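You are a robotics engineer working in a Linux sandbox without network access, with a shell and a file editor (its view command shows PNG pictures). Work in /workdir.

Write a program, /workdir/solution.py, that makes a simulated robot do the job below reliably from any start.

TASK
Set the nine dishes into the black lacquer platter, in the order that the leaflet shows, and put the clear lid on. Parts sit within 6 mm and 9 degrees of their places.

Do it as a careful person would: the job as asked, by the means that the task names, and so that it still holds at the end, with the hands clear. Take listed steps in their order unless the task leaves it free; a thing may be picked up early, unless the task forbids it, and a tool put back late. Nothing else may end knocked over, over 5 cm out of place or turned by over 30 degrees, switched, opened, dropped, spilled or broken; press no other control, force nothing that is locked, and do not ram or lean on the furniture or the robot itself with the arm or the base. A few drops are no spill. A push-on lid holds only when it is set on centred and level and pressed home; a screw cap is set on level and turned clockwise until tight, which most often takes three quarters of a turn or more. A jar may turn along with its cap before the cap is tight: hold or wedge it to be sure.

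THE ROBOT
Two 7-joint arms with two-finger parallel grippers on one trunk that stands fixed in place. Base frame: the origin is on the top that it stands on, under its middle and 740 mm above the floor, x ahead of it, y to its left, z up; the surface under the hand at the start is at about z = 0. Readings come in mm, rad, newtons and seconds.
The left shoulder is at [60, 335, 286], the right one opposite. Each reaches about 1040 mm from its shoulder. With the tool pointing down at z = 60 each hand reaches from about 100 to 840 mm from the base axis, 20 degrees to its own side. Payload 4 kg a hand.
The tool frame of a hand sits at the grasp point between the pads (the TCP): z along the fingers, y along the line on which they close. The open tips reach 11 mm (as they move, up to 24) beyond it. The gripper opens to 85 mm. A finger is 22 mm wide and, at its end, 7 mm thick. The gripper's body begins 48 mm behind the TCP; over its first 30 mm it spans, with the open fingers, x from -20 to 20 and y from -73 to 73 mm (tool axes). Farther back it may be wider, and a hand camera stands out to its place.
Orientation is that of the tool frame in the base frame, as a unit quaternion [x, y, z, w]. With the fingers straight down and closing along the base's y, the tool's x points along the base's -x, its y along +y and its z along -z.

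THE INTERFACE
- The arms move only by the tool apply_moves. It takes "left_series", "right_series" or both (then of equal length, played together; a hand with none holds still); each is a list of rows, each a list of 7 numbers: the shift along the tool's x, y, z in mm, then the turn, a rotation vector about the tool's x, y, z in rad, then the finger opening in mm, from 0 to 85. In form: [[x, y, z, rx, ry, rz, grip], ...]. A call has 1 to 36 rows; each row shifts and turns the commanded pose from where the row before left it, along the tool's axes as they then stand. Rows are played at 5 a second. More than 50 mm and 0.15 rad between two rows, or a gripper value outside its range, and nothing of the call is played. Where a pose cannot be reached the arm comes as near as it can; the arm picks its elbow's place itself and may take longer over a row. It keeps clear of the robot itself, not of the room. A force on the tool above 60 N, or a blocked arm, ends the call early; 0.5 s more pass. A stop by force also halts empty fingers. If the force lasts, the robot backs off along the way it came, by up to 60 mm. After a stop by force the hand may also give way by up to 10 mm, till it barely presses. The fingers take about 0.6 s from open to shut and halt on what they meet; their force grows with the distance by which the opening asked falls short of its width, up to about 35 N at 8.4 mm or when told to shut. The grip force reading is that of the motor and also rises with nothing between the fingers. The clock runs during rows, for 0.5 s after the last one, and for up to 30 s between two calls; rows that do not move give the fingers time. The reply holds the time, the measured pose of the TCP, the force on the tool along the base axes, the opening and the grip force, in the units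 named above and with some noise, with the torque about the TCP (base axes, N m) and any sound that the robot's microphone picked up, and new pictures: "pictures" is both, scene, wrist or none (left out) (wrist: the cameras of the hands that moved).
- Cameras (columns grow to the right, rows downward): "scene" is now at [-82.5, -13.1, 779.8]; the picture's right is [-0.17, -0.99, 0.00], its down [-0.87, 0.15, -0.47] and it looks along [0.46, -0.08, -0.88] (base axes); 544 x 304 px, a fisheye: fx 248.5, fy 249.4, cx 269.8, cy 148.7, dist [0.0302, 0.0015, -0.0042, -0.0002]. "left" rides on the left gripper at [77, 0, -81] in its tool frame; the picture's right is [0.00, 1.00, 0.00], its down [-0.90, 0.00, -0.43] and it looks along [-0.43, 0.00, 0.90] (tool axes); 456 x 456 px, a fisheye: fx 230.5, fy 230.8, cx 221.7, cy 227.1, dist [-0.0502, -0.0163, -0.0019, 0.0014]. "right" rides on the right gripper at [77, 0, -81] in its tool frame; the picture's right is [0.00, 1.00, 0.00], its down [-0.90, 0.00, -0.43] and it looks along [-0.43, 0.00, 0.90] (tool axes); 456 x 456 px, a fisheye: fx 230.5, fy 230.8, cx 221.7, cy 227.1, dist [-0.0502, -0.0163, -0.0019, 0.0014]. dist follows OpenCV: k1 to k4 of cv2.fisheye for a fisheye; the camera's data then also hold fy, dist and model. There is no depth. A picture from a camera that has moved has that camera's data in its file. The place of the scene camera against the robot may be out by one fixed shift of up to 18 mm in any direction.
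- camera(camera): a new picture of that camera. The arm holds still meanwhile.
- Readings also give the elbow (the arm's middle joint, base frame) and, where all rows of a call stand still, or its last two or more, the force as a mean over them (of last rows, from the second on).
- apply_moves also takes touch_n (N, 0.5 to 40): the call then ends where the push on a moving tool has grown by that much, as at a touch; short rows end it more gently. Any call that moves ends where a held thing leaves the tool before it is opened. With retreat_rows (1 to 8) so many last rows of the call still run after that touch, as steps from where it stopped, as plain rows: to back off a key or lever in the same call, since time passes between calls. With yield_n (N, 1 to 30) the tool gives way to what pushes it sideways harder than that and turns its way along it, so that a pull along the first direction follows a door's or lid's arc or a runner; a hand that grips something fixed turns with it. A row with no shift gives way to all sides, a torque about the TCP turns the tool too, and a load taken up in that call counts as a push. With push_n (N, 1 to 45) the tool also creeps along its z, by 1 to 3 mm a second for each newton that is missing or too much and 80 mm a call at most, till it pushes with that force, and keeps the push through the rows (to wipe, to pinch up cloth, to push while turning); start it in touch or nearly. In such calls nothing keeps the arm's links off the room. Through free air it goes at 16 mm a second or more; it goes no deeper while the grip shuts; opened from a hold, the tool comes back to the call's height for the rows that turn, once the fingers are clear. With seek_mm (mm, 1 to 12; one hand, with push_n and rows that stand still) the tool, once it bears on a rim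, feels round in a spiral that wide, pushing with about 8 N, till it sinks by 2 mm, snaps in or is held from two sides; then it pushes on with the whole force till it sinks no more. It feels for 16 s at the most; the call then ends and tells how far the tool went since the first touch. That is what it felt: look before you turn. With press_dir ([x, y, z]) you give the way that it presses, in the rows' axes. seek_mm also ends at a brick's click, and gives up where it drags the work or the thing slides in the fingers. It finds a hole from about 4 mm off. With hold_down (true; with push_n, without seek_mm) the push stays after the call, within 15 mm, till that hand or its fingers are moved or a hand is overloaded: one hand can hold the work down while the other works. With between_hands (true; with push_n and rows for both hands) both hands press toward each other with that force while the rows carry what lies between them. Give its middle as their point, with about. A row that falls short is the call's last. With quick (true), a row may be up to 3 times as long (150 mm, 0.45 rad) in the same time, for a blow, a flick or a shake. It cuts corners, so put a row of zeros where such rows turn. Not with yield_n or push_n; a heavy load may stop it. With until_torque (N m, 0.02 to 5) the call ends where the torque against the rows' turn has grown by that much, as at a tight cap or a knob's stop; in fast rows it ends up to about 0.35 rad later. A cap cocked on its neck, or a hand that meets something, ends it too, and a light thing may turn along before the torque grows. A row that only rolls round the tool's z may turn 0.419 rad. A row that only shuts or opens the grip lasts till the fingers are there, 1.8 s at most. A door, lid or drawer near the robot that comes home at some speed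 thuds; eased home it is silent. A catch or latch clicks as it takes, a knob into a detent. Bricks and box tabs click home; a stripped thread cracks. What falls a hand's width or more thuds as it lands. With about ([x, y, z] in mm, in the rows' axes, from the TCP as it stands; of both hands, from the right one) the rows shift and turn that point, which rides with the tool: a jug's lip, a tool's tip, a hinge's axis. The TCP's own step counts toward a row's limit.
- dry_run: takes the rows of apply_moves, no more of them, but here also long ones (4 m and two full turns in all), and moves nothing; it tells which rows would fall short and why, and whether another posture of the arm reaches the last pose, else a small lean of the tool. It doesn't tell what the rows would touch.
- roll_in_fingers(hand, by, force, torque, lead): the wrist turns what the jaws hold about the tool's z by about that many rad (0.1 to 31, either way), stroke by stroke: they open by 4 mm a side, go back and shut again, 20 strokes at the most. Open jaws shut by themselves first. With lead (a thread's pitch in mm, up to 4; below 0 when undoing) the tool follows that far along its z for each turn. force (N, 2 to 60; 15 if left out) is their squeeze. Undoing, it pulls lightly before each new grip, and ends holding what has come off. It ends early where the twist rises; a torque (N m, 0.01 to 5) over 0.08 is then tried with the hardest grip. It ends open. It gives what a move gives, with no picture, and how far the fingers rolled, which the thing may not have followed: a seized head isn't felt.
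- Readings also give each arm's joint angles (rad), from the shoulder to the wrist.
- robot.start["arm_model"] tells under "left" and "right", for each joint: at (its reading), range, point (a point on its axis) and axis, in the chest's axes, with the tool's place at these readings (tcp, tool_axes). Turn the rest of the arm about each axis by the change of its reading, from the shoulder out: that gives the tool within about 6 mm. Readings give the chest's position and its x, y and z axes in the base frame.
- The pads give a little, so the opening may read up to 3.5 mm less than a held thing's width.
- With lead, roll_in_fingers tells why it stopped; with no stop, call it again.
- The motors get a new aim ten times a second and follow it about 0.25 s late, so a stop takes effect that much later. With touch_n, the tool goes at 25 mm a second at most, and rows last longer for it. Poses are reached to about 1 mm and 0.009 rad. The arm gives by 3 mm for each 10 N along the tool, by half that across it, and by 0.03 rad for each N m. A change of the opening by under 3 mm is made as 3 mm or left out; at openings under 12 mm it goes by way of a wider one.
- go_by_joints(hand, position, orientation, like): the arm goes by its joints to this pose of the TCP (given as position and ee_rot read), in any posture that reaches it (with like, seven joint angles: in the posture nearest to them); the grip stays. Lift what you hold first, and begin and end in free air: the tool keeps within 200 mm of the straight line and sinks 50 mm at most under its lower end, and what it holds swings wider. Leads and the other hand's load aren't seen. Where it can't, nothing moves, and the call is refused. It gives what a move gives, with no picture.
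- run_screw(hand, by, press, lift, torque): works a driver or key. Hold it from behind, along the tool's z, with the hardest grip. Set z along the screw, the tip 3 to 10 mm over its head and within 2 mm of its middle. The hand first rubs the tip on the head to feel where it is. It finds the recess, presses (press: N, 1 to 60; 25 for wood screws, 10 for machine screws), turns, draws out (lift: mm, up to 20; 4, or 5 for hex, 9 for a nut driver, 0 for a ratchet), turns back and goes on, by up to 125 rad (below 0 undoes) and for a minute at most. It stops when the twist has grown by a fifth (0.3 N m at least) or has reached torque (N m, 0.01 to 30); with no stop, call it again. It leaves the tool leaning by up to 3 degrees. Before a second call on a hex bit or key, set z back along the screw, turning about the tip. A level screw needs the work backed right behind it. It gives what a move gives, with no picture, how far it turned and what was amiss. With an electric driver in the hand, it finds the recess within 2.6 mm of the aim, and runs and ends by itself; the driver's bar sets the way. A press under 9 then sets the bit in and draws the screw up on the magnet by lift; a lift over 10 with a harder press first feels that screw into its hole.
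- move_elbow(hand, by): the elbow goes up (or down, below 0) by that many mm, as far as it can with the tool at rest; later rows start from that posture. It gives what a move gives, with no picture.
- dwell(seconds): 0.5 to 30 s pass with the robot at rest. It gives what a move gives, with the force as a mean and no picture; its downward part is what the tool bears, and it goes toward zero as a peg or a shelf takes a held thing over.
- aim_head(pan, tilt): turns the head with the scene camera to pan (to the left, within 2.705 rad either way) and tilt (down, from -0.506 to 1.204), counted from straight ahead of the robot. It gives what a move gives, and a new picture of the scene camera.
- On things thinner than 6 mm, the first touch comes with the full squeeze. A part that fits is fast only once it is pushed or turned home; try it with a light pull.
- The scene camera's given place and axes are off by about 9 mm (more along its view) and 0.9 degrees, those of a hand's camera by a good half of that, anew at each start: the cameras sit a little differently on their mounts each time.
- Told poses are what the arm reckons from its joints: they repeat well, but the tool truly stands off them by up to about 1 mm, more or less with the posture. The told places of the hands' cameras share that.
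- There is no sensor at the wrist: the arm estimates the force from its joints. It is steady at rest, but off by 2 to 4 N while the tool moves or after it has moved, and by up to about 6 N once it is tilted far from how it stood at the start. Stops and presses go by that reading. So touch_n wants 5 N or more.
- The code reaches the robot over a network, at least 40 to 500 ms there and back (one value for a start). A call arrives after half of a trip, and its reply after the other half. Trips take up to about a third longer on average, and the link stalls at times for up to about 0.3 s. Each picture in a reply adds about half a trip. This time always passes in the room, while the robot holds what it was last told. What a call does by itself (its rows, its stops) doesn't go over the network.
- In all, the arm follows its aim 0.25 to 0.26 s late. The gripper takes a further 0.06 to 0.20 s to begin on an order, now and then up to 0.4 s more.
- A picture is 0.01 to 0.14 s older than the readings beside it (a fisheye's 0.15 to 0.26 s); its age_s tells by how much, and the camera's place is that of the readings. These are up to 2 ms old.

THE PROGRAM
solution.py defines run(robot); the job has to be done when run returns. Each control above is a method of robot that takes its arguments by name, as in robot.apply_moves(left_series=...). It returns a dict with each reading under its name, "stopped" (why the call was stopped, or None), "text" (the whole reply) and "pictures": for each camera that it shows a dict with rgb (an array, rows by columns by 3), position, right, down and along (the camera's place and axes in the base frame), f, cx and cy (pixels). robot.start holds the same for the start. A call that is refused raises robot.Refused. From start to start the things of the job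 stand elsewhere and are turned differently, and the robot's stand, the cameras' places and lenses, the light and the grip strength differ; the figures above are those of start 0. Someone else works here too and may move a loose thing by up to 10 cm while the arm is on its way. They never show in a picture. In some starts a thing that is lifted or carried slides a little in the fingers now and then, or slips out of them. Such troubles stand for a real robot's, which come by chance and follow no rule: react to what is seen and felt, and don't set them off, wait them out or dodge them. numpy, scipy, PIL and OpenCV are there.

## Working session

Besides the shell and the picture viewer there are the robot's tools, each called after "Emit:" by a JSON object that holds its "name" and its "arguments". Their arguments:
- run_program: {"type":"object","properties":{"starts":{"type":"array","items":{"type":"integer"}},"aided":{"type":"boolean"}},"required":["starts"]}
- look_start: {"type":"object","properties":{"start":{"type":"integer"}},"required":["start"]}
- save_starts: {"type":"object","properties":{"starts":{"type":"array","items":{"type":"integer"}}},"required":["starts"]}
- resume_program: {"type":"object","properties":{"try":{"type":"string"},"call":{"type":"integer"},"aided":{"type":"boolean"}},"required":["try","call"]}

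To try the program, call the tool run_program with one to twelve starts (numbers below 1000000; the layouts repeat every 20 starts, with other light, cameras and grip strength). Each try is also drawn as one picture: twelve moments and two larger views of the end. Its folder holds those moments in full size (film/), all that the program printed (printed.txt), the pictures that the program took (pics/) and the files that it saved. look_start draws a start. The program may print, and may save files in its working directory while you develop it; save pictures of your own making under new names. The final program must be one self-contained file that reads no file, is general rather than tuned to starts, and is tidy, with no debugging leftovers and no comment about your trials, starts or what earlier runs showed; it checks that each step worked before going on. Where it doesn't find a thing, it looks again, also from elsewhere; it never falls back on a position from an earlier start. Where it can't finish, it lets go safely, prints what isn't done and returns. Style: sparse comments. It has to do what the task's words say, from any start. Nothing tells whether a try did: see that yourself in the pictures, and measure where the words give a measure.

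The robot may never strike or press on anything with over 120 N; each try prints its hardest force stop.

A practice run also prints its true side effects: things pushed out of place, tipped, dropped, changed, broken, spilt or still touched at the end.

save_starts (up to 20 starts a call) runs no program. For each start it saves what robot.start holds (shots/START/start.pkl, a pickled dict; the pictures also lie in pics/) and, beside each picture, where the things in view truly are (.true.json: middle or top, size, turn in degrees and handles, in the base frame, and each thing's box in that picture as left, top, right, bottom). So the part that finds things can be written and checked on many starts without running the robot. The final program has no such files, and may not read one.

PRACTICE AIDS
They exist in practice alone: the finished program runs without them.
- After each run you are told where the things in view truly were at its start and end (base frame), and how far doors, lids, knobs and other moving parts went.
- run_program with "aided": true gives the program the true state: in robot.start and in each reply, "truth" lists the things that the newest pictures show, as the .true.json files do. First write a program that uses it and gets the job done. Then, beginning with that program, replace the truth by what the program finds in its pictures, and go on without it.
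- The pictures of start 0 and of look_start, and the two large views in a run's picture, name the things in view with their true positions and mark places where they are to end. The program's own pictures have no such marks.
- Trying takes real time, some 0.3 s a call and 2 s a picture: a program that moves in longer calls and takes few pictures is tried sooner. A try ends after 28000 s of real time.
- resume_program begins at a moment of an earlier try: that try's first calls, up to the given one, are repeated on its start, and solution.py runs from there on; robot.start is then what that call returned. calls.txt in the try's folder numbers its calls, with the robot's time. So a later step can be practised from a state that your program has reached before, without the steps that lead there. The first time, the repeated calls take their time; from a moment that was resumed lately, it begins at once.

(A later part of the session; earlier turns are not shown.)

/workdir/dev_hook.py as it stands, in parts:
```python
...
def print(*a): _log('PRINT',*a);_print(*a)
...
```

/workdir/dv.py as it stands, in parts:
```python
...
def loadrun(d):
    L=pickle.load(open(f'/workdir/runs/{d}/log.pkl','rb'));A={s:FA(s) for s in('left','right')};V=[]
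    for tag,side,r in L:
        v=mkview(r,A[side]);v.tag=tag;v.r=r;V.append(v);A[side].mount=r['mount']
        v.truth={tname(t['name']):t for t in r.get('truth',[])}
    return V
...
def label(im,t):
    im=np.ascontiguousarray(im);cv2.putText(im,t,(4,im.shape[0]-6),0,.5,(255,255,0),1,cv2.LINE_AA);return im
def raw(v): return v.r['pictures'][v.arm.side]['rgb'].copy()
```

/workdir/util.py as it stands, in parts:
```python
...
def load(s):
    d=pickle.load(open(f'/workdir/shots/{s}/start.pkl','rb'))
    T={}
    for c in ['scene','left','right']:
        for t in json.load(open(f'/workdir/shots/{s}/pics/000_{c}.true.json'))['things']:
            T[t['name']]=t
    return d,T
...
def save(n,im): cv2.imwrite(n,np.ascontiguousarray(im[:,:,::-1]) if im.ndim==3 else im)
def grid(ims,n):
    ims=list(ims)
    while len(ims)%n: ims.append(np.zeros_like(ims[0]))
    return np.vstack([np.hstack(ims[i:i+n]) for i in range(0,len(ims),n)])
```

```bash
cd /workdir && cat dev_hook.py; cat dv.py; cat ed.py; cat build.sh; ls runs
```

```text
import pickle as _pk, time as _tm, traceback as _tb, functools as _ft
np.set_printoptions(precision=1,suppress=True,linewidth=200)
_LOG=[];_OUT=open('debug.txt','w');_S={'tag':'','job':None,'clock':0,'truth':{}}
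_print=print
def _log(*a):
    _print(f"{_S['clock']:6.1f}",*a,file=_OUT,flush=True)
def print(*a): _log('PRINT',*a);_print(*a)
def _tn(n): return {'lacquer platter':'platter','platter lid':'lid'}.get(n,n.replace(' dish',''))
def _p(f): return f"{f[:3,3].round(1)} yaw {np.degrees(yaw_of(f)):.1f} tilt {np.degrees(tilt_of(f)):.1f}"
def _err(n,f):
    t=_S['truth'].get(n)
    if not t: return ''
    b=BODIES[n];h=69 if b is LID else b.high
    return f" ERR {apply(f,[0,0,h/2])-t['centre']} {np.degrees(wrap(yaw_of(f)-np.radians(t['yaw']+90*(b is WEDGE)),2*PI if b is WEDGE else EIGHTH)):.1f} tilt {t['tilt']}"
class _R:
    def __init__(s,r): s.r=r;s.start=r.start;s.Refused=r.Refused;s.n=0
    def __getattr__(s,k):
        def f(**kw):
            r=getattr(s.r,k)(**kw);s.n+=1
            _S['clock']=r.get('clock',_S['clock'])
            for t in r.get('truth',[]) or []: _S['truth'][_tn(t['name'])]=t
            if k=='apply_moves':
                sd='left' if 'left_series' in kw else 'right';o={a:b for a,b in kw.items() if 'series' not in a}
                extra=[l for l in r['text'].split('\n') if l and not l.startswith(('left','right','clock','chest','head'))]
                if o or r['stopped'] or extra: _log('   #',s.n,sd,len(kw[sd+'_series']),o,r[sd+'_position'],'F',r[sd+'_contact_force'],'w',r[sd+'_grip_width'],r[sd+'_grip_force'],(r['stopped'] or '')[:150].replace('the force on the tool changed by as much as was asked','TOUCH').split('; the comm')[0],str(extra)[:200] if extra and not r['stopped'] else '')
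            if k=='dry_run' and 'fall short' in r['text']: _log('   dry',kw.keys(),r['text'][r['text'].find('(row'):][:90].replace('\n',' '))
            if k=='camera':
                sd=kw['camera'];a=[a for a in _S['job'].arms if a.side==sd][0];j=_S['job']
                _LOG.append((_S['tag'],sd,{**{q:v for q,v in a.reply.items() if q not in('text','pictures')},'pictures':r['pictures'],'truth':r.get('truth',[]),'mount':a.mount,'things':dict(j.things),'held':j.held,'carried':j.carried,'done':list(j.done)}))
                _log('   pic',len(_LOG)-1,'#',s.n,sd,_S['tag'],a.joints)
            return r
        return f
def _wrap(name,after=None):
    f=getattr(Job,name)
    def g(self,*a,**k):
        old=_S['tag'];_S['tag']=name+' '+' '.join(x for x in a if isinstance(x,str));t=_tm.process_time()
        try: r=f(self,*a,**k)
        finally: _S['tag']=old
        if after: _log(name,after(self,r,*a),f'({_tm.process_time()-t:.1f}s)')
        return r
    setattr(Job,name,g)
_wrap('take_overview',lambda j,r:_p(j.things['platter'])+str([f[:2,3] for b,f in j.leaflet]))
_wrap('read_overview',lambda j,r:''.join('\n          '+n+' '+_p(f)+_err(n,f) for n,f in j.things.items()))
_wrap('calibrate',lambda j,r,a:f"{a.side} {a.mount[:3,3]} {turn_of(a.mount)*1000} "+_err('platter',j.things['platter']))
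_wrap('locate',lambda j,r,n:n+' '+_p(j.things[n])+_err(n,j.things[n]))
_wrap('choose',lambda j,r,n:f"{n} {r[0].arm.side} direct={r[1]} cost {r[0].cost:.1f} lean {tilt_of(r[0].grasp):.2f} take {r[0].arm.polar(j.things[n]@r[0].grasp).round(2).tolist()} leave {r[0].arm.polar(r[0].target@r[0].grasp).round(2).tolist()}")
_wrap('pick',lambda j,r,n,p:f"{n} w {p.arm.width} "+_p(j.things[n])+_err(n,j.things[n]))
_wrap('hover',lambda j,r,a,n,*_:'platter '+_p(j.things['platter'])+_err('platter',j.things['platter']))
_wrap('set_wedge');_wrap('set_centred');_wrap('set_down');_wrap('find_platter_again',lambda j,r,a:_p(j.things['platter']))
_wrap('confirm',lambda j,r,a,n:f"{n} {r} off "+_p(inv(j.place_of(n))@j.things[n])+_err(n,j.things[n]))
_ch=Job.check_hold
def _ch2(j,v):
    h=j.held;_ch(j,v);d=inv(h)@j.held;_log('  hold change',apply(d,UP*BODIES[j.carried].high)-UP*BODIES[j.carried].high,np.degrees(turn_of(d)),_err(j.carried,v.tool@j.held))
Job.check_hold=_ch2
_lg=Job.let_go
def _lg2(j,a,*r):
    if j.carried and 'platter' in j.things: _log('  let go at',_p(inv(j.place_of(j.carried))@a.now@j.held))
    _lg(j,a,*r)
Job.let_go=_lg2
_fit=fit
def fit(body,frame,views,freedom,*a,**k):
    r=_fit(body,frame,views,freedom,*a,**k)
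    if freedom in(SETTLED,IN_HAND,LEVEL,FREE,UPRIGHT): _log('     fit',{SETTLED:'settled',IN_HAND:'hand',LEVEL:'level',FREE:'free',UPRIGHT:'upright'}[freedom],round(r[1],2),(r[0]-frame)[:3,3],round(np.degrees(tilt_of(r[0])),1))
    return r
_pl=Arm.play
def _pl2(a,rows,**k):
    t=a.aim
    for row in rows: t=t@pose(row[:3],row[3:6])
    ok=_pl(a,rows,**k)
    if not ok and not a.reply['stopped']: _log('SHORT',a.side,len(rows),np.round(apart(t,a.now),3).tolist(),a.polar(t).round(2).tolist(),a.joints,[l for l in a.reply['text'].split('\n') if 'short' in l or 'allow' in l])
    return ok
Arm.play=_pl2
_ji=Job.__init__
def _ji2(j,r): _ji(j,r);_S['job']=j
Job.__init__=_ji2
_run=run
def run(robot):
    try: _run(_R(robot))
    except Exception: print(_tb.format_exc())
    _pk.dump(_LOG,open('log.pkl','wb'));_print('clock',_S['clock'],'pics',len(_LOG))
import pickle,sys,time,types
from util import save,grid
for f in ('a_base','b_vision'): exec(compile(open(f'/workdir/src/{f}.py').read(),f,'exec'))
np.set_printoptions(precision=2,suppress=True,linewidth=170)
class FA:
    def __init__(s,side): s.side=side; s.mount=np.eye(4)
def mkview(r,arm):
    arm.now=pose(r[arm.side+'_position'],Rotation.from_quat(r[arm.side+'_ee_rot']).as_rotvec());arm.width=r[arm.side+'_grip_width']
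    return View(r['pictures'][arm.side],arm)
def body_of(n): return CUP if 'pancake' in n else WEDGE if 'dish' in n else LID if 'lid' in n else PLATTER if 'lacquer' in n else None
def tframe(t):
    b=body_of(t['name']);c=t['centre'];h=69 if b is LID else b.high
    return flat(c[0],c[1],c[2]-h/2,np.radians(t['yaw']+90*(b is WEDGE)))
def loadlog(path):
    L=pickle.load(open(path,'rb'));A={s:FA(s) for s in('left','right')};T={}
    V=[]
    for tag,side,r in L:
        v=mkview(r,A[side]);v.tag=tag;V.append(v)
        v.truth={t['name']:t for t in r.get('truth',[])};T.update(v.truth)
    return V,A,T
def overlay(v,items,k=2,crop=None,mask=False):
    im=v.rgb.clip(0,255).astype(np.uint8)
    im=cv2.resize(im,None,fx=k,fy=k,interpolation=cv2.INTER_CUBIC)
    P=lambda u:tuple(int(x) for x in ((u+.5)*k-.5)*16)
    for body,fr in items:
        m,p,n,s=match_edges(v,body,fr,2,())
        for a,b,c,d in zip(v.project(apply(fr,m)),p,n,s):
            t=c[::-1]*(3,-3);ok=abs((a-b)@c)<1 and d>10
            cv2.line(im,P(a-t),P(a+t),(0,255,0) if ok else (0,128,255),1,cv2.LINE_AA,4)
    if mask:
        for b,fr in v.blockers:
            for u in v.project(apply(fr,b.skin(3))): cv2.circle(im,P(u),12,(0,255,255),-1,cv2.LINE_AA,4)
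    if crop is not None:
        u=(v.project(apply(items[0][1],[0,0,items[0][0].high]))*k).astype(int).clip(0,456*k);c=crop*k
        im=np.pad(im,((c,c),(c,c),(0,0)))[u[1]:u[1]+2*c,u[0]:u[0]+2*c]
    return im
def perr(fr,t):
    g=tframe(t);per=2*PI if body_of(t['name']) is WEDGE else EIGHTH
    h=69 if body_of(t['name']) is LID else body_of(t['name']).high
    return np.r_[apply(fr,[0,0,h/2])-t['centre'],np.degrees(wrap(yaw_of(fr)-yaw_of(g),per)),np.degrees(tilt_of(fr))-t['tilt']]
def loadrun(d):
    L=pickle.load(open(f'/workdir/runs/{d}/log.pkl','rb'));A={s:FA(s) for s in('left','right')};V=[]
    for tag,side,r in L:
        v=mkview(r,A[side]);v.tag=tag;v.r=r;V.append(v);A[side].mount=r['mount']
        v.truth={tname(t['name']):t for t in r.get('truth',[])}
    return V
def tname(n): return {'lacquer platter':'platter','platter lid':'lid'}.get(n,n.replace(' dish',''))
def label(im,t):
    im=np.ascontiguousarray(im);cv2.putText(im,t,(4,im.shape[0]-6),0,.5,(255,255,0),1,cv2.LINE_AA);return im
def raw(v): return v.r['pictures'][v.arm.side]['rgb'].copy()
def sub(f,*pairs):
    s=open(f).read()
    for a,b in zip(pairs[::2],pairs[1::2]):
        assert a in s,(f,a[:70]);s=s.replace(a,b)
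    open(f,'w').write(s)
cd /workdir; cat src/a_base.py src/b_vision.py src/c_arm.py src/d_job.py > final.py; if [ "$1" = final ]; then cp final.py solution.py; else cat final.py dev_hook.py > solution.py; fi; python -m py_compile solution.py
002_start1
003_start0
004_start0
005_start0
005_start17
005_start4
005_start5
006_start0
007_start0
007_start17
007_start4
```

```bash
cd /workdir/runs/007_start17 && grep -v -E "^ *[0-9.]+ +(dry|fit)" debug.txt | cut -c1-210 | awk 'NR>20' | head -120
```

```text
 133.1 calibrate left [-1.1  2.9  3.3] [-6.5  2.7  2.4]  ERR [-0.8  1.1  0. ] -0.2 tilt 0 (0.4s)
 133.1 read_overview 
          platter [286.2 261.1   0. ] yaw -6.2 tilt 0.0 ERR [-0.8  1.1  0. ] -0.2 tilt 0
          carrot [361.5 490.7   4.6] yaw -1.0 tilt 1.5 ERR [ 1.4 -3.8 -3.4] -1.0 tilt 0
          cucumber [ 152.  -184.2    3.3] yaw 159.6 tilt 1.2 ERR [2.  1.4 3.3] -0.4 tilt 0
          egg white [ 84.8 541.2   2.9] yaw 108.7 tilt 1.4 ERR [-0.5 -0.9  2.9] -1.3 tilt 0
          beef [471.1 479.1   5. ] yaw -42.9 tilt 1.5 ERR [ 2.4  4.8 -3. ] -0.9 tilt 0
          pickled radish [259.8  42.1   3. ] yaw 0.0 tilt 0.8 ERR [ 3.   1.3 -5. ] 0.0 tilt 0
          egg yolk [259.2 457.5   5.3] yaw -19.3 tilt 1.4 ERR [ 0.8 -1.5 -2.7] -0.3 tilt 0
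          red cabbage [327.  668.    1.9] yaw 110.4 tilt 1.6 ERR [ 0.4  0.1 -6.1] -0.6 tilt 0
          pancake [118.6  51.8   2.7] yaw 37.5 tilt 1.7 ERR [ 2.2 -0.6  2.7] 1.5 tilt 0
          lid [410.6 -50.7   5.5] yaw -0.2 tilt 2.9 ERR [ 5.3  1.7 -3. ] -0.2 tilt 0 (19.3s)
 162.3    pic 18 # 48 left take_overview  [0.794, 0.063, 0.002, 2.032, 0.002, 1.047, 2.204]
 167.0    pic 19 # 50 left take_overview  [0.363, 0.059, 0.346, 2.039, -0.026, 1.049, 2.246]
 177.2    pic 20 # 53 left take_overview  [0.319, 0.058, 0.621, 2.049, -0.042, 1.042, -2.129]
 182.0    pic 21 # 55 left take_overview  [-0.143, 0.077, 0.995, 2.046, -0.077, 1.054, -2.073]
 196.9    pic 22 # 59 right take_overview  [0.408, 0.08, -0.403, 2.021, 0.031, 1.049, 2.171]
 201.5    pic 23 # 61 right take_overview  [-0.002, 0.063, -0.04, 2.03, 0.0, 1.047, 2.213]
 211.7    pic 24 # 64 right take_overview  [0.017, 0.058, 0.288, 2.037, -0.014, 1.047, -2.173]
 216.6    pic 25 # 66 right take_overview  [-0.419, 0.063, 0.684, 2.04, -0.044, 1.054, -2.129]
 216.6 take_overview [286.1 261.2   0. ] yaw -6.2 tilt 0.0[array([528.1, 255.4])] (1.6s)
 216.6 read_overview 
          platter [286.1 261.2   0. ] yaw -6.2 tilt 0.0 ERR [-0.9  1.2  0. ] -0.2 tilt 0
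          carrot [364.2 491.7   4.2] yaw -1.6 tilt 1.0 ERR [ 3.9 -3.1 -3.8] -1.6 tilt 0
          cucumber [ 151.5 -187.3    4.7] yaw 160.3 tilt 1.2 ERR [ 1.5 -1.7  4.7] 0.3 tilt 0
          egg white [ 84.8 541.2   2.9] yaw 108.7 tilt 1.4 ERR [-0.5 -0.9  2.9] -1.3 tilt 0
          beef [472.4 478.8   4.3] yaw -44.0 tilt 0.1 ERR [ 3.4  4.8 -3.7] -2.0 tilt 0
          pickled radish [256.4  39.9   4. ] yaw -0.5 tilt 0.7 ERR [-0.5 -0.9 -4. ] -0.5 tilt 0
          egg yolk [256.9 462.6   2.7] yaw -19.7 tilt 1.0 ERR [-1.2  3.9 -5.3] -0.7 tilt 0
          red cabbage [330.7 669.1   0.9] yaw 110.3 tilt 1.4 ERR [ 4.1  1.2 -7.1] -0.7 tilt 0
          pancake [118.2  51.7   3.5] yaw 37.7 tilt 0.9 ERR [ 2.5 -1.5  3.5] 1.7 tilt 0
          lid [408.3 -52.5   8. ] yaw -0.1 tilt 3.6 ERR [ 3.5 -0.4 -0.6] -0.1 tilt 0
          mushroom [516.2 607.7   2.7] yaw -164.6 tilt 9.4 ERR [ 5.8  2.7 -3.6] -0.6 tilt 13 (15.0s)
 243.1    pic 26 # 70 left locate carrot [-0.033, 0.215, 0.545, 2.258, -0.169, 0.703, 0.209]
 248.9    pic 27 # 73 left locate carrot [0.031, 0.466, 0.756, 2.14, -0.49, 0.714, -0.651]
 248.9 locate carrot [359.1 495.2   8.8] yaw -0.3 tilt 0.0 ERR [-0.9  0.2  0.8] -0.3 tilt 0 (1.9s)
 248.9 choose carrot left direct=True cost 2.0 lean 0.00 take [340.75, 0.5, 49.8, 1.07, 0.0, 0.0] leave [294.48, -0.26, 49.5, 1.73, -0.0, 0.0] (0.2s)
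 252.5    pic 28 # 76 left pick carrot [-0.017, 0.503, 0.66, 2.182, -0.534, 0.618, -0.508]
 255.3    # 77 left 8 {'touch_n': 9} [358.9, 495.6, 49.2] F [0.4, -0.4, 1.2] w 66.3 0.1  
 258.2 pick carrot w 56.1 [359.2 495.3   8.6] yaw -0.3 tilt 0.0 ERR [ -0.8   0.3 -13.4] -0.3 tilt 0 (0.3s)
 262.6    pic 29 # 81 left hover carrot [0.798, 0.408, 0.698, 2.3, -0.485, 0.579, -1.19]
 262.6   hold change [-0.3 -0.9 -0.6] [-1.8  2.2 -1.1]  ERR [-0.8 -0.2  0.2] -1.2 tilt 0
 262.6 hover platter [286.3 261.5   0. ] yaw -6.1 tilt 0.0 ERR [-0.7  1.5  0. ] -0.1 tilt 0 (0.1s)
 266.3    # 83 left 8 {'touch_n': 9} [347.8, 254.2, 68.2] F [1.5, -1.6, 0.3] w 56.1 36.5  
 267.6    # 84 left 3 {'touch_n': 9} [342.9, 255.7, 68.9] F [0.9, -0.7, -0.3] w 56.1 36.5  
 269.9    # 85 left 8 {'touch_n': 9} [342.6, 256.2, 53.1] F [0.4, -0.8, -0.7] w 56.1 36.5  
 271.3    # 86 left 3 {'touch_n': 9} [343.7, 256.0, 52.9] F [-1.2, -1.3, 0.3] w 56.1 37.1  
 273.2    # 87 left 8 {'touch_n': 6} [344.9, 256.3, 50.7] F [-1.0, -0.2, 1.2] w 56.1 36.8 stopped in row 6 (left hand): TOUCH 
 273.2   let go at [0.2 0.4 0.5] yaw -0.1 tilt 0.3
 278.5    pic 30 # 92 left confirm carrot [1.07, 0.26, 0.801, 2.218, -0.271, 0.759, -1.428]
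 278.5 confirm carrot True off [0.2 1.7 1.3] yaw 0.5 tilt 0.6 ERR [-0.4  0.7  1.8] -0.4 tilt 0 (0.1s)
 284.7    pic 31 # 95 left locate cucumber [1.71, 0.684, 0.361, 1.438, -0.257, 1.068, -1.51]
 289.3    pic 32 # 98 left locate cucumber [1.707, 0.742, 0.534, 1.557, -0.428, 0.962, -2.04]
 289.3 locate cucumber [ 149.3 -185.     0.2] yaw 159.8 tilt 0.0 ERR [-0.7  1.   0.2] -0.2 tilt 0 (1.5s)
 301.1 choose cucumber right direct=True cost 15.1 lean 0.25 take [253.01, 1.09, 40.72, 0.13, -0.0, 0.25] leave [535.68, 1.19, 49.06, 2.64, -0.0, 0.25] (0.1s)
 311.9    pic 33 # 104 right pick cucumber [0.791, 0.41, -0.367, 2.44, 0.288, 0.59, -0.185]
 314.7    # 105 right 8 {'touch_n': 9} [153.0, -179.5, 42.6] F [0.0, -0.2, 2.6] w 66.0 0.1  
 317.4 pick cucumber w 56.1 [ 151.1 -185.2    1.5] yaw 160.2 tilt 0.0 ERR [  1.1   0.8 -12.5] 0.2 tilt 0 (0.3s)
 323.5    pic 34 # 109 right hover cucumber [0.74, 0.915, -0.815, 1.487, 0.99, 0.941, 1.957]
 323.5   hold change [ 0.7  2.8 -2.4] [0.8 0.3 0.4]  ERR [ 1.7  0.9 -0.2] 0.6 tilt 0
 323.5 hover platter [287.8 261.8  -0. ] yaw -5.3 tilt 0.0 ERR [-0.2  0.8 -0. ] 0.7 tilt 0 (0.1s)
 327.2    # 111 right 8 {'touch_n': 9} [318.9, 208.3, 70.1] F [2.0, -0.3, 1.0] w 56.1 37.1  
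 328.5    # 112 right 3 {'touch_n': 9} [317.1, 213.4, 70.3] F [2.2, -0.9, -1.1] w 56.1 37.0  
 330.9    # 113 right 8 {'touch_n': 9} [317.6, 213.4, 54.9] F [-0.8, -0.4, 1.0] w 56.1 37.5  
 332.2    # 114 right 3 {'touch_n': 9} [318.7, 212.5, 54.3] F [-0.5, -0.2, -0.2] w 56.1 37.5  
 334.5    # 115 right 8 {'touch_n': 6} [319.0, 212.2, 51.0] F [0.1, -0.7, 1.3] w 56.1 36.9 stopped in row 8 (right hand): TOUCH 
 334.5   let go at [ 0.5  0.4 -0.6] yaw 0.3 tilt 0.2
 340.3    pic 35 # 120 right confirm cucumber [0.792, 1.061, -0.838, 0.862, 0.709, 1.443, 2.117]
 340.3 confirm cucumber True off [-0.8 -0.5 -0.4] yaw 0.4 tilt 0.2 ERR [0.8 0.2 0.1] -0.4 tilt 0 (0.1s)
 355.1    pic 36 # 125 left locate egg white [-0.459, -0.016, 1.311, 2.505, 0.021, 0.639, 1.497]
 360.9    pic 37 # 128 left locate egg white [-0.456, 0.422, 1.328, 2.525, -0.735, 0.639, 0.929]
 360.9 locate egg white [ 84.1 541.7   0.6] yaw 109.3 tilt 0.0 ERR [-0.9 -0.3  0.6] -0.7 tilt 0 (1.2s)
 360.9 choose egg white left direct=False cost 11.8 lean 0.25 take [257.71, 1.17, 41.18, -0.83, -0.0, 0.25] leave [405.16, 0.75, 40.56, -0.41, 0.0, 0.25] (1.1s)
 367.5    pic 38 # 131 left pick egg white [-0.463, 0.531, 0.972, 2.452, -0.429, 0.545, 1.438]
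 370.3    # 132 left 8 {'touch_n': 9} [89.8, 543.0, 41.3] F [0.8, -1.0, 1.5] w 64.8 0.0  
 373.1 pick egg white w 56.1 [ 84.1 541.7   0.7] yaw 109.1 tilt 0.0 ERR [ -0.9  -0.3 -13.3] 0.1 tilt 0 (0.2s)
 376.3    pic 39 # 136 left set_down  [-0.099, 0.682, 0.981, 1.963, -0.468, 1.026, 0.977]
 376.3   hold change [ 0.7  1.1 -0.6] [1.2 0.4 0.2]  ERR [-1.6 -0.3  0.5] -0.3 tilt 0
 379.6    # 137 left 11 {'touch_n': 9} [285.9, 581.5, 56.9] F [-0.2, -0.8, 0.8] w 56.1 38.2  
 381.8    # 138 left 16 {'touch_n': 6} [285.7, 582.0, 49.8] F [-0.5, -0.9, 1.4] w 56.1 38.7 stopped in row 7 (left hand): TOUCH 
 381.8   let go at [-375.2  -41.6    0. ] yaw -154.9 tilt 0.1
 387.5    pic 40 # 143 left locate egg white [0.007, 0.304, 1.171, 2.276, -0.405, 0.785, 0.995]
 393.2    pic 41 # 146 left locate egg white [-0.323, 0.419, 0.663, 2.175, -0.414, 0.672, 2.03]
 393.2 locate egg white [280.5 580.7   9.2] yaw 109.1 tilt 0.0 ERR [-0.5  0.7  1.2] 0.1 tilt 0 (1.7s)
 393.2 choose egg white left direct=True cost 6.5 lean 0.00 take [334.18, 0.84, 50.15, 2.63, 0.0, -0.0] leave [255.59, -0.53, 49.5, 0.43, -0.0, 0.0] (0.1s)
 403.8    pic 42 # 150 left pick egg white [0.065, 1.035, 1.578, 2.21, -1.122, 1.262, -1.396]
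 406.7    # 151 left 8 {'touch_n': 9} [282.7, 582.1, 49.7] F [2.0, -1.0, 2.1] w 66.0 0.0  
 409.3 pick egg white w 56.1 [280.7 580.9   9.4] yaw 109.0 tilt 0.0 ERR [ -0.3  -0.1 -12.6] 0.0 tilt 0 (0.2s)
 421.6    pic 43 # 156 left hover egg white [1.386, 0.454, 1.131, 2.438, -0.737, 0.632, 0.431]
 421.6   hold change [-0.5 -1.2 -1.2] [-1.5  0.6 -0.9]  ERR [-2.1  1.3 -0.2] -0.5 tilt 0
 421.6 hover platter [287.8 261.9  -0. ] yaw -5.9 tilt 0.0 ERR [-0.2  0.9 -0. ] 0.1 tilt 0 (0.1s)
 425.2    # 158 left 8 {'touch_n': 9} [279.3, 199.2, 69.4] F [0.7, -0.7, 0.5] w 56.1 38.8  
 426.6    # 159 left 3 {'touch_n': 9} [280.8, 204.7, 68.9] F [-0.2, -0.7, -0.2] w 56.1 38.7  
 428.9    # 160 left 8 {'touch_n': 9} [281.3, 204.8, 54.4] F [1.3, -0.9, 0.9] w 56.1 37.9  
 430.2    # 161 left 3 {'touch_n': 9} [280.9, 203.5, 53.3] F [-0.9, 2.0, 2.0] w 56.1 38.0  
 432.2    # 162 left 8 {'touch_n': 6} [281.1, 203.3, 50.6] F [1.1, 0.2, 1.9] w 56.1 38.2 stopped in row 6 (left hand): TOUCH 
 432.2   let go at [-0.2  0.2 -0. ] yaw -0.0 tilt 0.3
 438.0    pic 44 # 167 left confirm egg white [2.042, 0.239, 1.703, 2.461, -0.354, 0.74, 0.049]
 438.0 confirm egg white True off [0.3 1.4 1.1] yaw 0.8 tilt 1.2 ERR [-0.9 -0.2  1.6] -0.2 tilt 0 (0.1s)
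 443.5    pic 45 # 170 left locate beef [0.534, 0.628, 1.218, 1.983, -0.693, 1.037, 0.283]
 449.1    pic 46 # 173 left locate beef [0.415, 0.934, 1.358, 1.868, -0.986, 1.229, -0.656]
 449.1 locate beef [468.1 474.6   8.6] yaw -42.7 tilt 0.0 ERR [-0.9  0.6  0.6] -0.7 tilt 0 (1.7s)
 449.1 choose beef left direct=True cost 7.6 lean 0.12 take [465.09, 0.37, 49.51, 0.45, 0.0, 0.12] leave [246.31, -0.59, 49.4, -0.3, -0.0, 0.12] (0.1s)
 453.9    pic 47 # 176 left pick beef [0.253, 0.873, 1.065, 1.775, -0.838, 1.168, 0.298]
 456.8    # 177 left 8 {'touch_n': 9} [468.1, 474.4, 49.1] F [0.1, -0.4, 1.1] w 64.8 0.1  
 459.7 pick beef w 56.1 [467.9 474.7   8.8] yaw -42.7 tilt 0.0 ERR [ -1.1  -0.3 -13.2] 0.3 tilt 0 (0.3s)
 464.8    pic 48 # 181 left hover beef [1.279, 0.347, 0.876, 2.475, -0.398, 0.581, 0.815]
 464.8   hold change [-0.1 -1.2 -5.4] [-2.5 -0.  -0.5]  ERR [-1.1  1.2  0.6] -0.2 tilt 2
 464.8 PRINT Trying again: the beef can't be set in as it is held
 469.9    pic 49 # 183 left set_down  [1.817, 0.642, 0.777, 1.817, -0.55, 0.991, 0.094]
 469.9   hold change [-0.3 -0.2 -0.5] [-0.2 -0.7  0.2]  ERR [-1.1  2.  -0.6] -0.0 tilt 1
 473.1    # 184 left 11 {'touch_n': 9} [160.1, -81.4, 62.9] F [0.4, 0.6, 0.2] w 56.1 39.1  
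 476.9    # 185 left 17 {'touch_n': 6} [160.1, -81.2, 46.6] F [0.5, -1.5, -0.2] w 56.1 38.0 stopped in row 15 (left hand): TOUCH 
 476.9   let go at [256.6 184.1  -8.7] yaw -0.8 tilt 0.6
 482.3    pic 50 # 190 left locate beef [2.009, 0.459, 0.843, 2.025, -0.456, 0.853, 0.024]
 488.0    pic 51 # 193 left locate beef [1.651, 0.571, 0.442, 1.873, -0.337, 0.771, 1.105]
 488.0 locate beef [160.2 -81.8   0.4] yaw -141.6 tilt 0.0 ERR [0.2 1.2 0.4] -0.6 tilt 0 (1.5s)
 499.8 choose beef right direct=True cost 4.6 lean 0.00 take [270.54, 1.2, 41.43, 1.04, 0.0, 0.0] leave [586.47, 1.26, 49.5, 1.0, 0.0, -0.0] (0.2s)
 510.7    pic 52 # 199 right pick beef [0.675, 0.475, -0.674, 2.37, 0.66, 0.487, 0.342]
 510.7 PRINT Trying again: the beef has moved
```

```bash
cd /workdir/runs && grep -h -E "SHORT" 007_start*/debug.txt | cut -c1-330; grep -h "dry" 007_start0/debug.txt | cut -c30-150 | sort | uniq -c | sort -rn | head -12; grep -h "dry" 007_start17/debug.txt | cut -c30-150 | sort | uniq -c | sort -rn | head
```

```text
  63.4 SHORT right 36 [3.001, 0.006] [330.0, 0.88, 281.1, 1.51, 0.0, -0.0] [0.065, 0.164, -0.934, 1.847, 0.147, 1.201, 1.354] ["right joints allow a turn about the tool's z of: [4.538, -2.793]"]
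 442.5 SHORT right 10 [3.046, 0.007] [533.93, 1.29, 147.93, 0.0, 0.0, 0.0] [0.738, 0.977, -1.176, 1.407, 0.901, 1.34, -0.646] ["right joints allow a turn about the tool's z of: [3.491, -3.84]"]
 636.9 SHORT left 36 [3.72, 0.006] [329.78, 0.98, 289.37, 0.07, -0.0, -0.0] [-1.086, 0.089, -0.096, 1.838, 0.003, 1.215, -0.063] ["left joints allow a turn about the tool's z of: [3.142, -2.967]"]
 677.4 SHORT right 3 [8.257, 0.002] [430.95, 1.05, 133.1, -0.38, 0.01, -0.01] [0.41, 0.761, -1.028, 1.817, 0.766, 1.014, -1.08] ["right joints allow a turn about the tool's z of: [3.491, -4.538]"]
     13 ht_series']) (row 2: the arm would meet the other arm; short by 5.0 mm and 0.017 rad; no clear posture 
     11 ht_series']) (row 6: the arm would meet the other arm; short by 7.0 mm and 0.105 rad; another posture o
     11 ht_series']) (row 3: the arm would meet the other arm; short by 8.0 mm and 0.087 rad; no clear posture 
     10 ht_series']) (row 7: the arm would meet the other arm; short by 11.0 mm and 0.122 rad; no clear posture
      8 ht_series']) (row 4: the arm would meet the other arm; short by 9.0 mm and 0.105 rad; no clear posture 
      8 ht_series']) (row 2: the arm would meet the other arm; short by 6.0 mm and 0.0 rad; no clear posture re
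      7 ht_series']) (row 3: the arm would meet the other arm; short by 4.0 mm and 0.07 rad; no clear posture r
      7 ht_series']) (row 3: the arm would meet the other arm; short by 13.0 mm and 0.07 rad; no clear posture 
      7 ht_series']) (row 2: the arm would meet the other arm; short by 16.0 mm and 0.0 rad; no clear posture r
      6 ht_series']) (row 2: the arm would meet the other arm; short by 6.0 mm and 0.035 rad; no clear posture 
      6 ht_series']) (row 10: the arm would meet the other arm; short by 6.0 mm and 0.087 rad; another posture 
      5 ht_series']) (row 10: the arm would meet the other arm; short by 5.0 mm and 0.087 rad; another posture 
```

```bash
cd /workdir/runs/007_start17 && grep -v -E "^ *[0-9.]+ +(dry)" debug.txt | cut -c1-210 | awk '$1+0>499' | head -40;  cd ../007_start0; echo; grep -v -E "^ *[0-9.]+ +(dry|fit|#)" debug.txt | cut -c1-210 | awk '$1+0>200' | head -40
```

```text
 499.8 choose beef right direct=True cost 4.6 lean 0.00 take [270.54, 1.2, 41.43, 1.04, 0.0, 0.0] leave [586.47, 1.26, 49.5, 1.0, 0.0, -0.0] (0.2s)
 510.7    pic 52 # 199 right pick beef [0.675, 0.475, -0.674, 2.37, 0.66, 0.487, 0.342]
 510.7      fit upright 0.66 [-0.  0. -0.] 0.0
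 510.7      fit free 0.66 [ 0.2 -0.9  0.3] 1.8
 510.7      fit free 0.66 [ 0.2 -0.9  0.3] 1.8
 510.7      fit settled 0.0 [0. 0. 0.] 0.0
 510.7 PRINT Trying again: the beef has moved
 514.1    pic 53 # 202 right locate beef [0.11, 0.288, -1.021, 2.323, 0.389, 0.696, 0.969]
 519.7    pic 54 # 205 right locate beef [0.796, 0.464, -1.014, 2.368, 0.689, 0.639, 0.805]
 519.7      fit upright 1.0 [ 0.  0. -0.] 0.0
 519.7      fit free 1.0 [-0. -0. -0.] 0.1
 519.7      fit free 1.0 [-0.  0.  0.] 0.1
 519.7 locate beef [ 64.7 -74.5   0.1] yaw -139.7 tilt 0.0 ERR [0.7 0.5 0.1] 0.3 tilt 0 (1.5s)
 519.7 PRINT Trying again: no hand can take the beef
 523.8    pic 55 # 208 right locate beef [0.387, 0.419, -1.204, 2.283, 0.565, 0.787, 1.169]
 529.7    pic 56 # 211 right locate beef [1.011, 0.365, -0.681, 2.356, 0.449, 0.541, -0.096]
 529.7      fit upright 0.93 [-0.2 -0.   0. ] 0.0
 529.7      fit free 0.93 [0. 0. 0.] 1.3
 529.7      fit free 0.93 [-0.6  0.1  0. ] 1.3
 529.7 locate beef [ 64.5 -74.3   0.8] yaw -139.6 tilt 0.0 ERR [0.5 0.7 0.8] 0.4 tilt 0 (1.5s)
 529.7 PRINT Trying again: no hand can take the beef
 533.5    pic 57 # 214 right locate beef [0.599, 0.099, -0.88, 2.442, 0.126, 0.641, 0.377]
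 538.6    pic 58 # 217 right locate beef [0.84, 0.442, -0.956, 2.375, 0.665, 0.609, 0.826]
 538.6      fit upright 1.0 [ 0.  -0.  -0.1] 0.0
 538.6      fit free 0.99 [-0. -0.  0.] 0.2
 538.6      fit free 0.99 [-0.1  0.1  0.1] 0.2
 538.6 locate beef [ 64.7 -74.7  -0.1] yaw -139.8 tilt 0.0 ERR [ 0.7  0.3 -0.1] 0.2 tilt 0 (1.4s)
 538.6 PRINT Trying again: no hand can take the beef
 542.8    pic 59 # 220 right locate beef [0.401, 0.394, -1.175, 2.288, 0.541, 0.77, 1.201]
 548.7    pic 60 # 223 right locate beef [1.021, 0.36, -0.663, 2.358, 0.429, 0.538, -0.072]
 548.7      fit upright 0.93 [-0.2 -0.  -0. ] 0.0
 548.7      fit free 0.93 [0.1 0.1 0. ] 1.1
 548.7      fit free 0.93 [-0.5  0.2  0. ] 1.1
 548.7 locate beef [ 64.6 -74.4   0.8] yaw -139.7 tilt 0.0 ERR [0.6 0.6 0.8] 0.3 tilt 0 (1.6s)
 548.7 PRINT Trying again: no hand can take the beef
 552.5    pic 61 # 226 right locate beef [0.627, 0.089, -0.845, 2.445, 0.108, 0.637, 0.391]
 557.8    pic 62 # 229 right locate beef [0.846, 0.433, -0.937, 2.374, 0.637, 0.602, 0.864]
 557.8      fit upright 0.99 [-0.  -0.  -0.2] 0.0
 557.8      fit free 0.99 [-0. -0.  0.] 0.7
 557.8      fit free 0.99 [-0.4  0.1  0.2] 0.7

 203.2    pic 21 # 70 right confirm carrot [-0.286, 0.827, -1.403, 1.974, 0.901, 1.182, -0.021]
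 203.2 confirm carrot True off [-0.8  1.4  0.9] yaw 0.9 tilt 0.5 ERR [-1.1  0.4  1.4] 0.1 tilt 0 (0.1s)
 209.5    pic 22 # 73 right locate cucumber [-1.904, 0.689, -1.686, 2.379, 0.822, 1.033, -0.082]
 213.6    pic 23 # 76 right locate cucumber [-1.496, 0.899, -1.567, 2.347, 1.056, 1.122, 0.302]
 213.6 locate cucumber [ 277.1 -470.4    9. ] yaw -83.8 tilt 0.0 ERR [-0.9  1.6  1. ] 0.2 tilt 0 (1.7s)
 213.6 choose cucumber right direct=True cost 2.9 lean 0.00 take [255.9, -0.57, 49.98, 0.68, 0.0, -0.0] leave [361.12, 0.59, 49.5, 0.23, 0.0, -0.0] (0.1s)
 217.2    pic 24 # 79 right pick cucumber [-1.463, 0.752, -1.306, 2.388, 1.058, 0.855, -0.506]
 222.2 pick cucumber w 55.9 [ 277.  -470.5    8.6] yaw -83.7 tilt 0.0 ERR [  0.    0.5 -13.4] 0.3 tilt 0 (0.2s)
 227.9    pic 25 # 84 right hover cucumber [-0.192, 0.826, -1.199, 2.072, 0.974, 0.977, -0.724]
 227.9   hold change [-0.3 -1.2 -2. ] [-1.9  1.3 -0.5]  ERR [-2.3 -0.6 -1.4] -0.5 tilt 0
 227.9 hover platter [317.9 -89.3  -0. ] yaw 2.4 tilt 0.0 ERR [-0.1  0.7 -0. ] 0.4 tilt 0 (0.1s)
 237.3   let go at [ 1.1 -0.4 -1.2] yaw 0.0 tilt 0.2
 242.0    pic 26 # 95 right confirm cucumber [-0.393, 0.719, -1.408, 2.114, 0.834, 1.075, -0.464]
 242.0 confirm cucumber True off [0.1 0.8 0. ] yaw 0.5 tilt 0.3 ERR [-1.3  0.5  0.5] -0.0 tilt 0 (0.1s)
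 247.1    pic 27 # 98 right locate egg white [0.908, 0.991, -1.276, 1.545, 0.963, 1.344, -0.305]
 254.2    pic 28 # 110 right locate egg white [1.007, 1.264, -1.473, 1.41, 1.248, 1.531, 1.585]
 254.2 locate egg white [ 56.  218.4   0.8] yaw 3.6 tilt 0.0 ERR [-0.  -0.6  0.8] -0.4 tilt 0 (1.8s)
 254.2 PRINT Trying again: no hand can take the egg white
 259.7    pic 29 # 117 right locate egg white [0.881, 1.052, -1.333, 1.494, 1.026, 1.407, 0.112]
 265.7    pic 30 # 127 right locate egg white [1.004, 1.265, -1.475, 1.414, 1.25, 1.529, 1.58]
 265.7 locate egg white [ 55.8 218.4   1.1] yaw 3.6 tilt 0.0 ERR [-0.2 -0.6  1.1] -0.4 tilt 0 (1.8s)
 265.7 PRINT Trying again: no hand can take the egg white
 271.2    pic 31 # 134 right locate egg white [0.88, 1.059, -1.346, 1.496, 1.038, 1.414, 0.105]
 277.4    pic 32 # 144 right locate egg white [1.004, 1.274, -1.491, 1.417, 1.265, 1.539, 1.574]
 277.4 locate egg white [ 55.7 218.5   0.9] yaw 3.6 tilt 0.0 ERR [-0.3 -0.5  0.9] -0.4 tilt 0 (1.9s)
 277.4 PRINT Trying again: no hand can take the egg white
 282.9    pic 33 # 151 right locate egg white [0.878, 1.063, -1.353, 1.496, 1.042, 1.419, 0.099]
 288.9    pic 34 # 161 right locate egg white [1.005, 1.271, -1.482, 1.412, 1.257, 1.532, 1.576]
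 288.9 locate egg white [ 55.8 218.4   0.7] yaw 3.7 tilt 0.0 ERR [-0.2 -0.6  0.7] -0.3 tilt 0 (1.9s)
 288.9 PRINT Trying again: no hand can take the egg white
 294.5    pic 35 # 168 right locate egg white [0.88, 1.061, -1.351, 1.497, 1.044, 1.419, 0.103]
 300.6    pic 36 # 178 right locate egg white [1.005, 1.278, -1.496, 1.414, 1.269, 1.543, 1.574]
 300.6 locate egg white [ 55.8 218.5   0.8] yaw 3.7 tilt 0.0 ERR [-0.2 -0.5  0.8] -0.3 tilt 0 (1.9s)
 300.6 PRINT Trying again: no hand can take the egg white
 306.1    pic 37 # 185 right locate egg white [0.88, 1.058, -1.347, 1.497, 1.04, 1.415, 0.101]
 312.1    pic 38 # 195 right locate egg white [1.002, 1.274, -1.496, 1.419, 1.267, 1.539, 1.578]
 312.1 locate egg white [ 55.9 218.2   1.1] yaw 3.7 tilt 0.0 ERR [-0.1 -0.8  1.1] -0.3 tilt 0 (1.8s)
 312.1 PRINT Trying again: no hand can take the egg white
 317.5    pic 39 # 202 right locate egg white [0.874, 1.061, -1.354, 1.501, 1.044, 1.415, 0.103]
 323.4    pic 40 # 212 right locate egg white [1.007, 1.278, -1.503, 1.407, 1.269, 1.555, 1.581]
```

```bash
cd /workdir && python - <<'E'
import json,glob,pickle
import numpy as np
for s in range(20):
    T={}
    for f in glob.glob(f'shots/{s}/pics/*.true.json'):
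        d=json.load(open(f))
        if s==0 and not T: print(str(d)[:600])
        for t in (d if isinstance(d,list) else d.get('things',d)): T[t['name']]=t
    out=[]
    for n,t in T.items():
        c=t.get('centre')
        if c is None: continue
        if 'dish' in n or 'lid' in n or 'lacq' in n:
            r=min(np.hypot(c[0]-60,c[1]-335),np.hypot(c[0]-60,c[1]+335))
            if r<270 or r>600: out.append(f"{n.split()[0][:5]}{'' if 'egg' not in n else n.split()[1][0]}({c[0]:.0f},{c[1]:.0f} r{r:.0f} y{t['yaw']:.0f} t{t['tilt']})")
    print(s,sum('dish' in n for n in T),' '.join(out))
E
```

```text
{'time_s': 0.0, 'things': [{'name': 'lacquer platter', 'centre': [317.0, -90.0, 12.0], 'size': [198.0, 198.0, 24.0], 'yaw': 2.0, 'tilt': 0, 'foot_top_z': [0.0, 24.0], 'box': [244, 122, 305, 177]}, {'name': 'carrot dish', 'centre': [394.0, 279.0, 25.0], 'size': [70.0, 56.0, 34.0], 'yaw': 161.0, 'tilt': 0, 'foot_top_z': [8.0, 42.0], 'box': [161, 134, 181, 155]}, {'name': 'cucumber dish', 'centre': [278.0, -472.0, 25.0], 'size': [70.0, 56.0, 34.0], 'yaw': -174.0, 'tilt': 0, 'foot_top_z': [8.0, 42.0], 'box': [369, 128, 390, 149]}, {'name': 'egg white dish', 'centre': [56.0, 219.0, 17.0], 'size': [
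0 9 cucum(278,-472 r257 y-174 t0) eggw(56,219 r116 y-86 t0) pickl(238,-276 r188 y-89 t0) eggy(146,156 r199 y18 t0) panca(239,-369 r182 y-89 t0)
1 9 carro(222,204 r208 y-13 t11) cucum(255,-308 r197 y-93 t0) eggw(202,430 r171 y26 t9) eggy(282,332 r222 y-45 t0) panca(108,-156 r185 y-128 t0)
2 9 cucum(250,-443 r219 y-106 t0) eggw(209,317 r150 y9 t0) pickl(181,-218 r168 y1 t0) eggy(238,147 r259 y32 t0) panca(242,-344 r182 y-92 t0)
3 9 cucum(233,-351 r174 y-93 t0) eggw(229,502 r238 y-74 t9) eggy(180,330 r120 y-81 t9) panca(238,-258 r194 y-93 t0)
4 9 cucum(195,-390 r146 y-169 t11) eggw(213,374 r158 y144 t0) pickl(261,-172 r259 y165 t0) eggy(221,241 r186 y-15 t0) panca(239,-248 r199 y-98 t0)
5 9 eggw(159,189 r176 y143 t0) pickl(233,-323 r173 y-112 t0) panca(263,-455 r236 y-93 t0)
6 9 pickl(257,-466 r237 y-10 t0) panca(144,-454 r146 y133 t0)
7 9 cucum(232,-421 r192 y-101 t0) eggw(114,232 r116 y0 t0) pickl(230,-215 r208 y68 t13) eggy(195,334 r135 y-14 t14) panca(250,-330 r190 y-101 t0)
8 9 cucum(236,-438 r204 y-114 t0) eggw(188,419 r153 y10 t0) pickl(148,-178 r180 y1 t0) eggy(124,224 r128 y29 t0) panca(255,-289 r200 y76 t0)
9 9 cucum(225,-394 r175 y-40 t13) eggw(265,475 r248 y-164 t0) eggy(284,279 r231 y-73 t0) panca(112,-130 r211 y-72 t0)
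10 9 eggw(159,143 r216 y90 t0) pickl(243,-266 r196 y30 t0) eggy(67,223 r112 y14 t0) panca(261,-351 r202 y-92 t0)
11 9 eggw(120,73 r269 y11 t0) pickl(215,-324 r155 y-61 t13) eggy(114,222 r125 y-158 t0) panca(255,-435 r219 y35 t0)
12 9 cucum(246,-459 r224 y29 t0) eggw(228,350 r169 y88 t16) pickl(246,-243 r208 y-101 t0) eggy(235,203 r219 y-111 t0) panca(258,-334 r198 y-90 t0)
13 9 cucum(264,-345 r204 y-91 t0) eggw(253,331 r193 y147 t0) pickl(187,-193 r191 y95 t0) panca(266,-252 r222 y-91 t0)
14 9 cucum(184,-191 r190 y-57 t0) eggw(82,537 r203 y-124 t0) pickl(156,92 r261 y83 t0)
15 9 cucum(228,-395 r178 y30 t9) eggw(216,493 r222 y-146 t0) pickl(122,-136 r208 y-3 t0) eggy(254,221 r225 y-20 t0) panca(245,-277 r194 y139 t0)
16 9 cucum(241,-479 r231 y-25 t0) eggw(234,407 r188 y-156 t12) pickl(255,-271 r205 y-94 t0) eggy(230,249 r191 y177 t0) panca(248,-364 r190 y-94 t0)
17 9 lacqu(287,260 r239 y39 t0) cucum(150,-186 r174 y70 t0) eggw(85,542 r209 y20 t0) eggy(258,459 r234 y-109 t0)
18 9 cucum(137,-196 r159 y116 t0) eggw(45,199 r137 y-118 t0) pickl(252,-192 r239 y-90 t0) eggy(277,405 r228 y-59 t0) panca(235,-384 r182 y-20 t0)
19 9 eggy(144,567 r247 y-22 t0) panca(116,93 r248 y155 t0)
```

```bash
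cd /workdir && python - <<'E'
from dv import *
V=loadrun('007_start17');W=loadrun('007_start0')
ims=[label(raw(v),v.tag) for v in (V[53],V[54],V[56],W[27],W[28],W[30])]
save(grid(ims,3),'v/a.png') if False else None
import inspect,util;print(inspect.getsource(util.save),inspect.getsource(util.grid))
E
ls runs/007_start0 runs/007_start0/film | head -40
```

```text
def save(n,im): cv2.imwrite(n,np.ascontiguousarray(im[:,:,::-1]) if im.ndim==3 else im)
 def grid(ims,n):
    ims=list(ims)
    while len(ims)%n: ims.append(np.zeros_like(ims[0]))
    return np.vstack([np.hstack(ims[i:i+n]) for i in range(0,len(ims),n)])

runs/007_start0:
calls.txt
debug.txt
film
film.png
log.pkl
pics
printed.txt
solution.py

runs/007_start0/film:
00_0s.png
01_21s.png
02_47s.png
03_74s.png
04_101s.png
05_125s.png
06_160s.png
07_200s.png
08_242s.png
09_289s.png
10_342s.png
11_395s.png
```

```bash
cd /workdir && python - <<'E'
from dv import *
V=loadrun('007_start17');W=loadrun('007_start0')
ims=[label(raw(v),v.tag) for v in (V[53],V[54],V[56],W[27],W[28],W[30])]
save('v/a.png',grid(ims,3))
E
```

```text
(no output)
```

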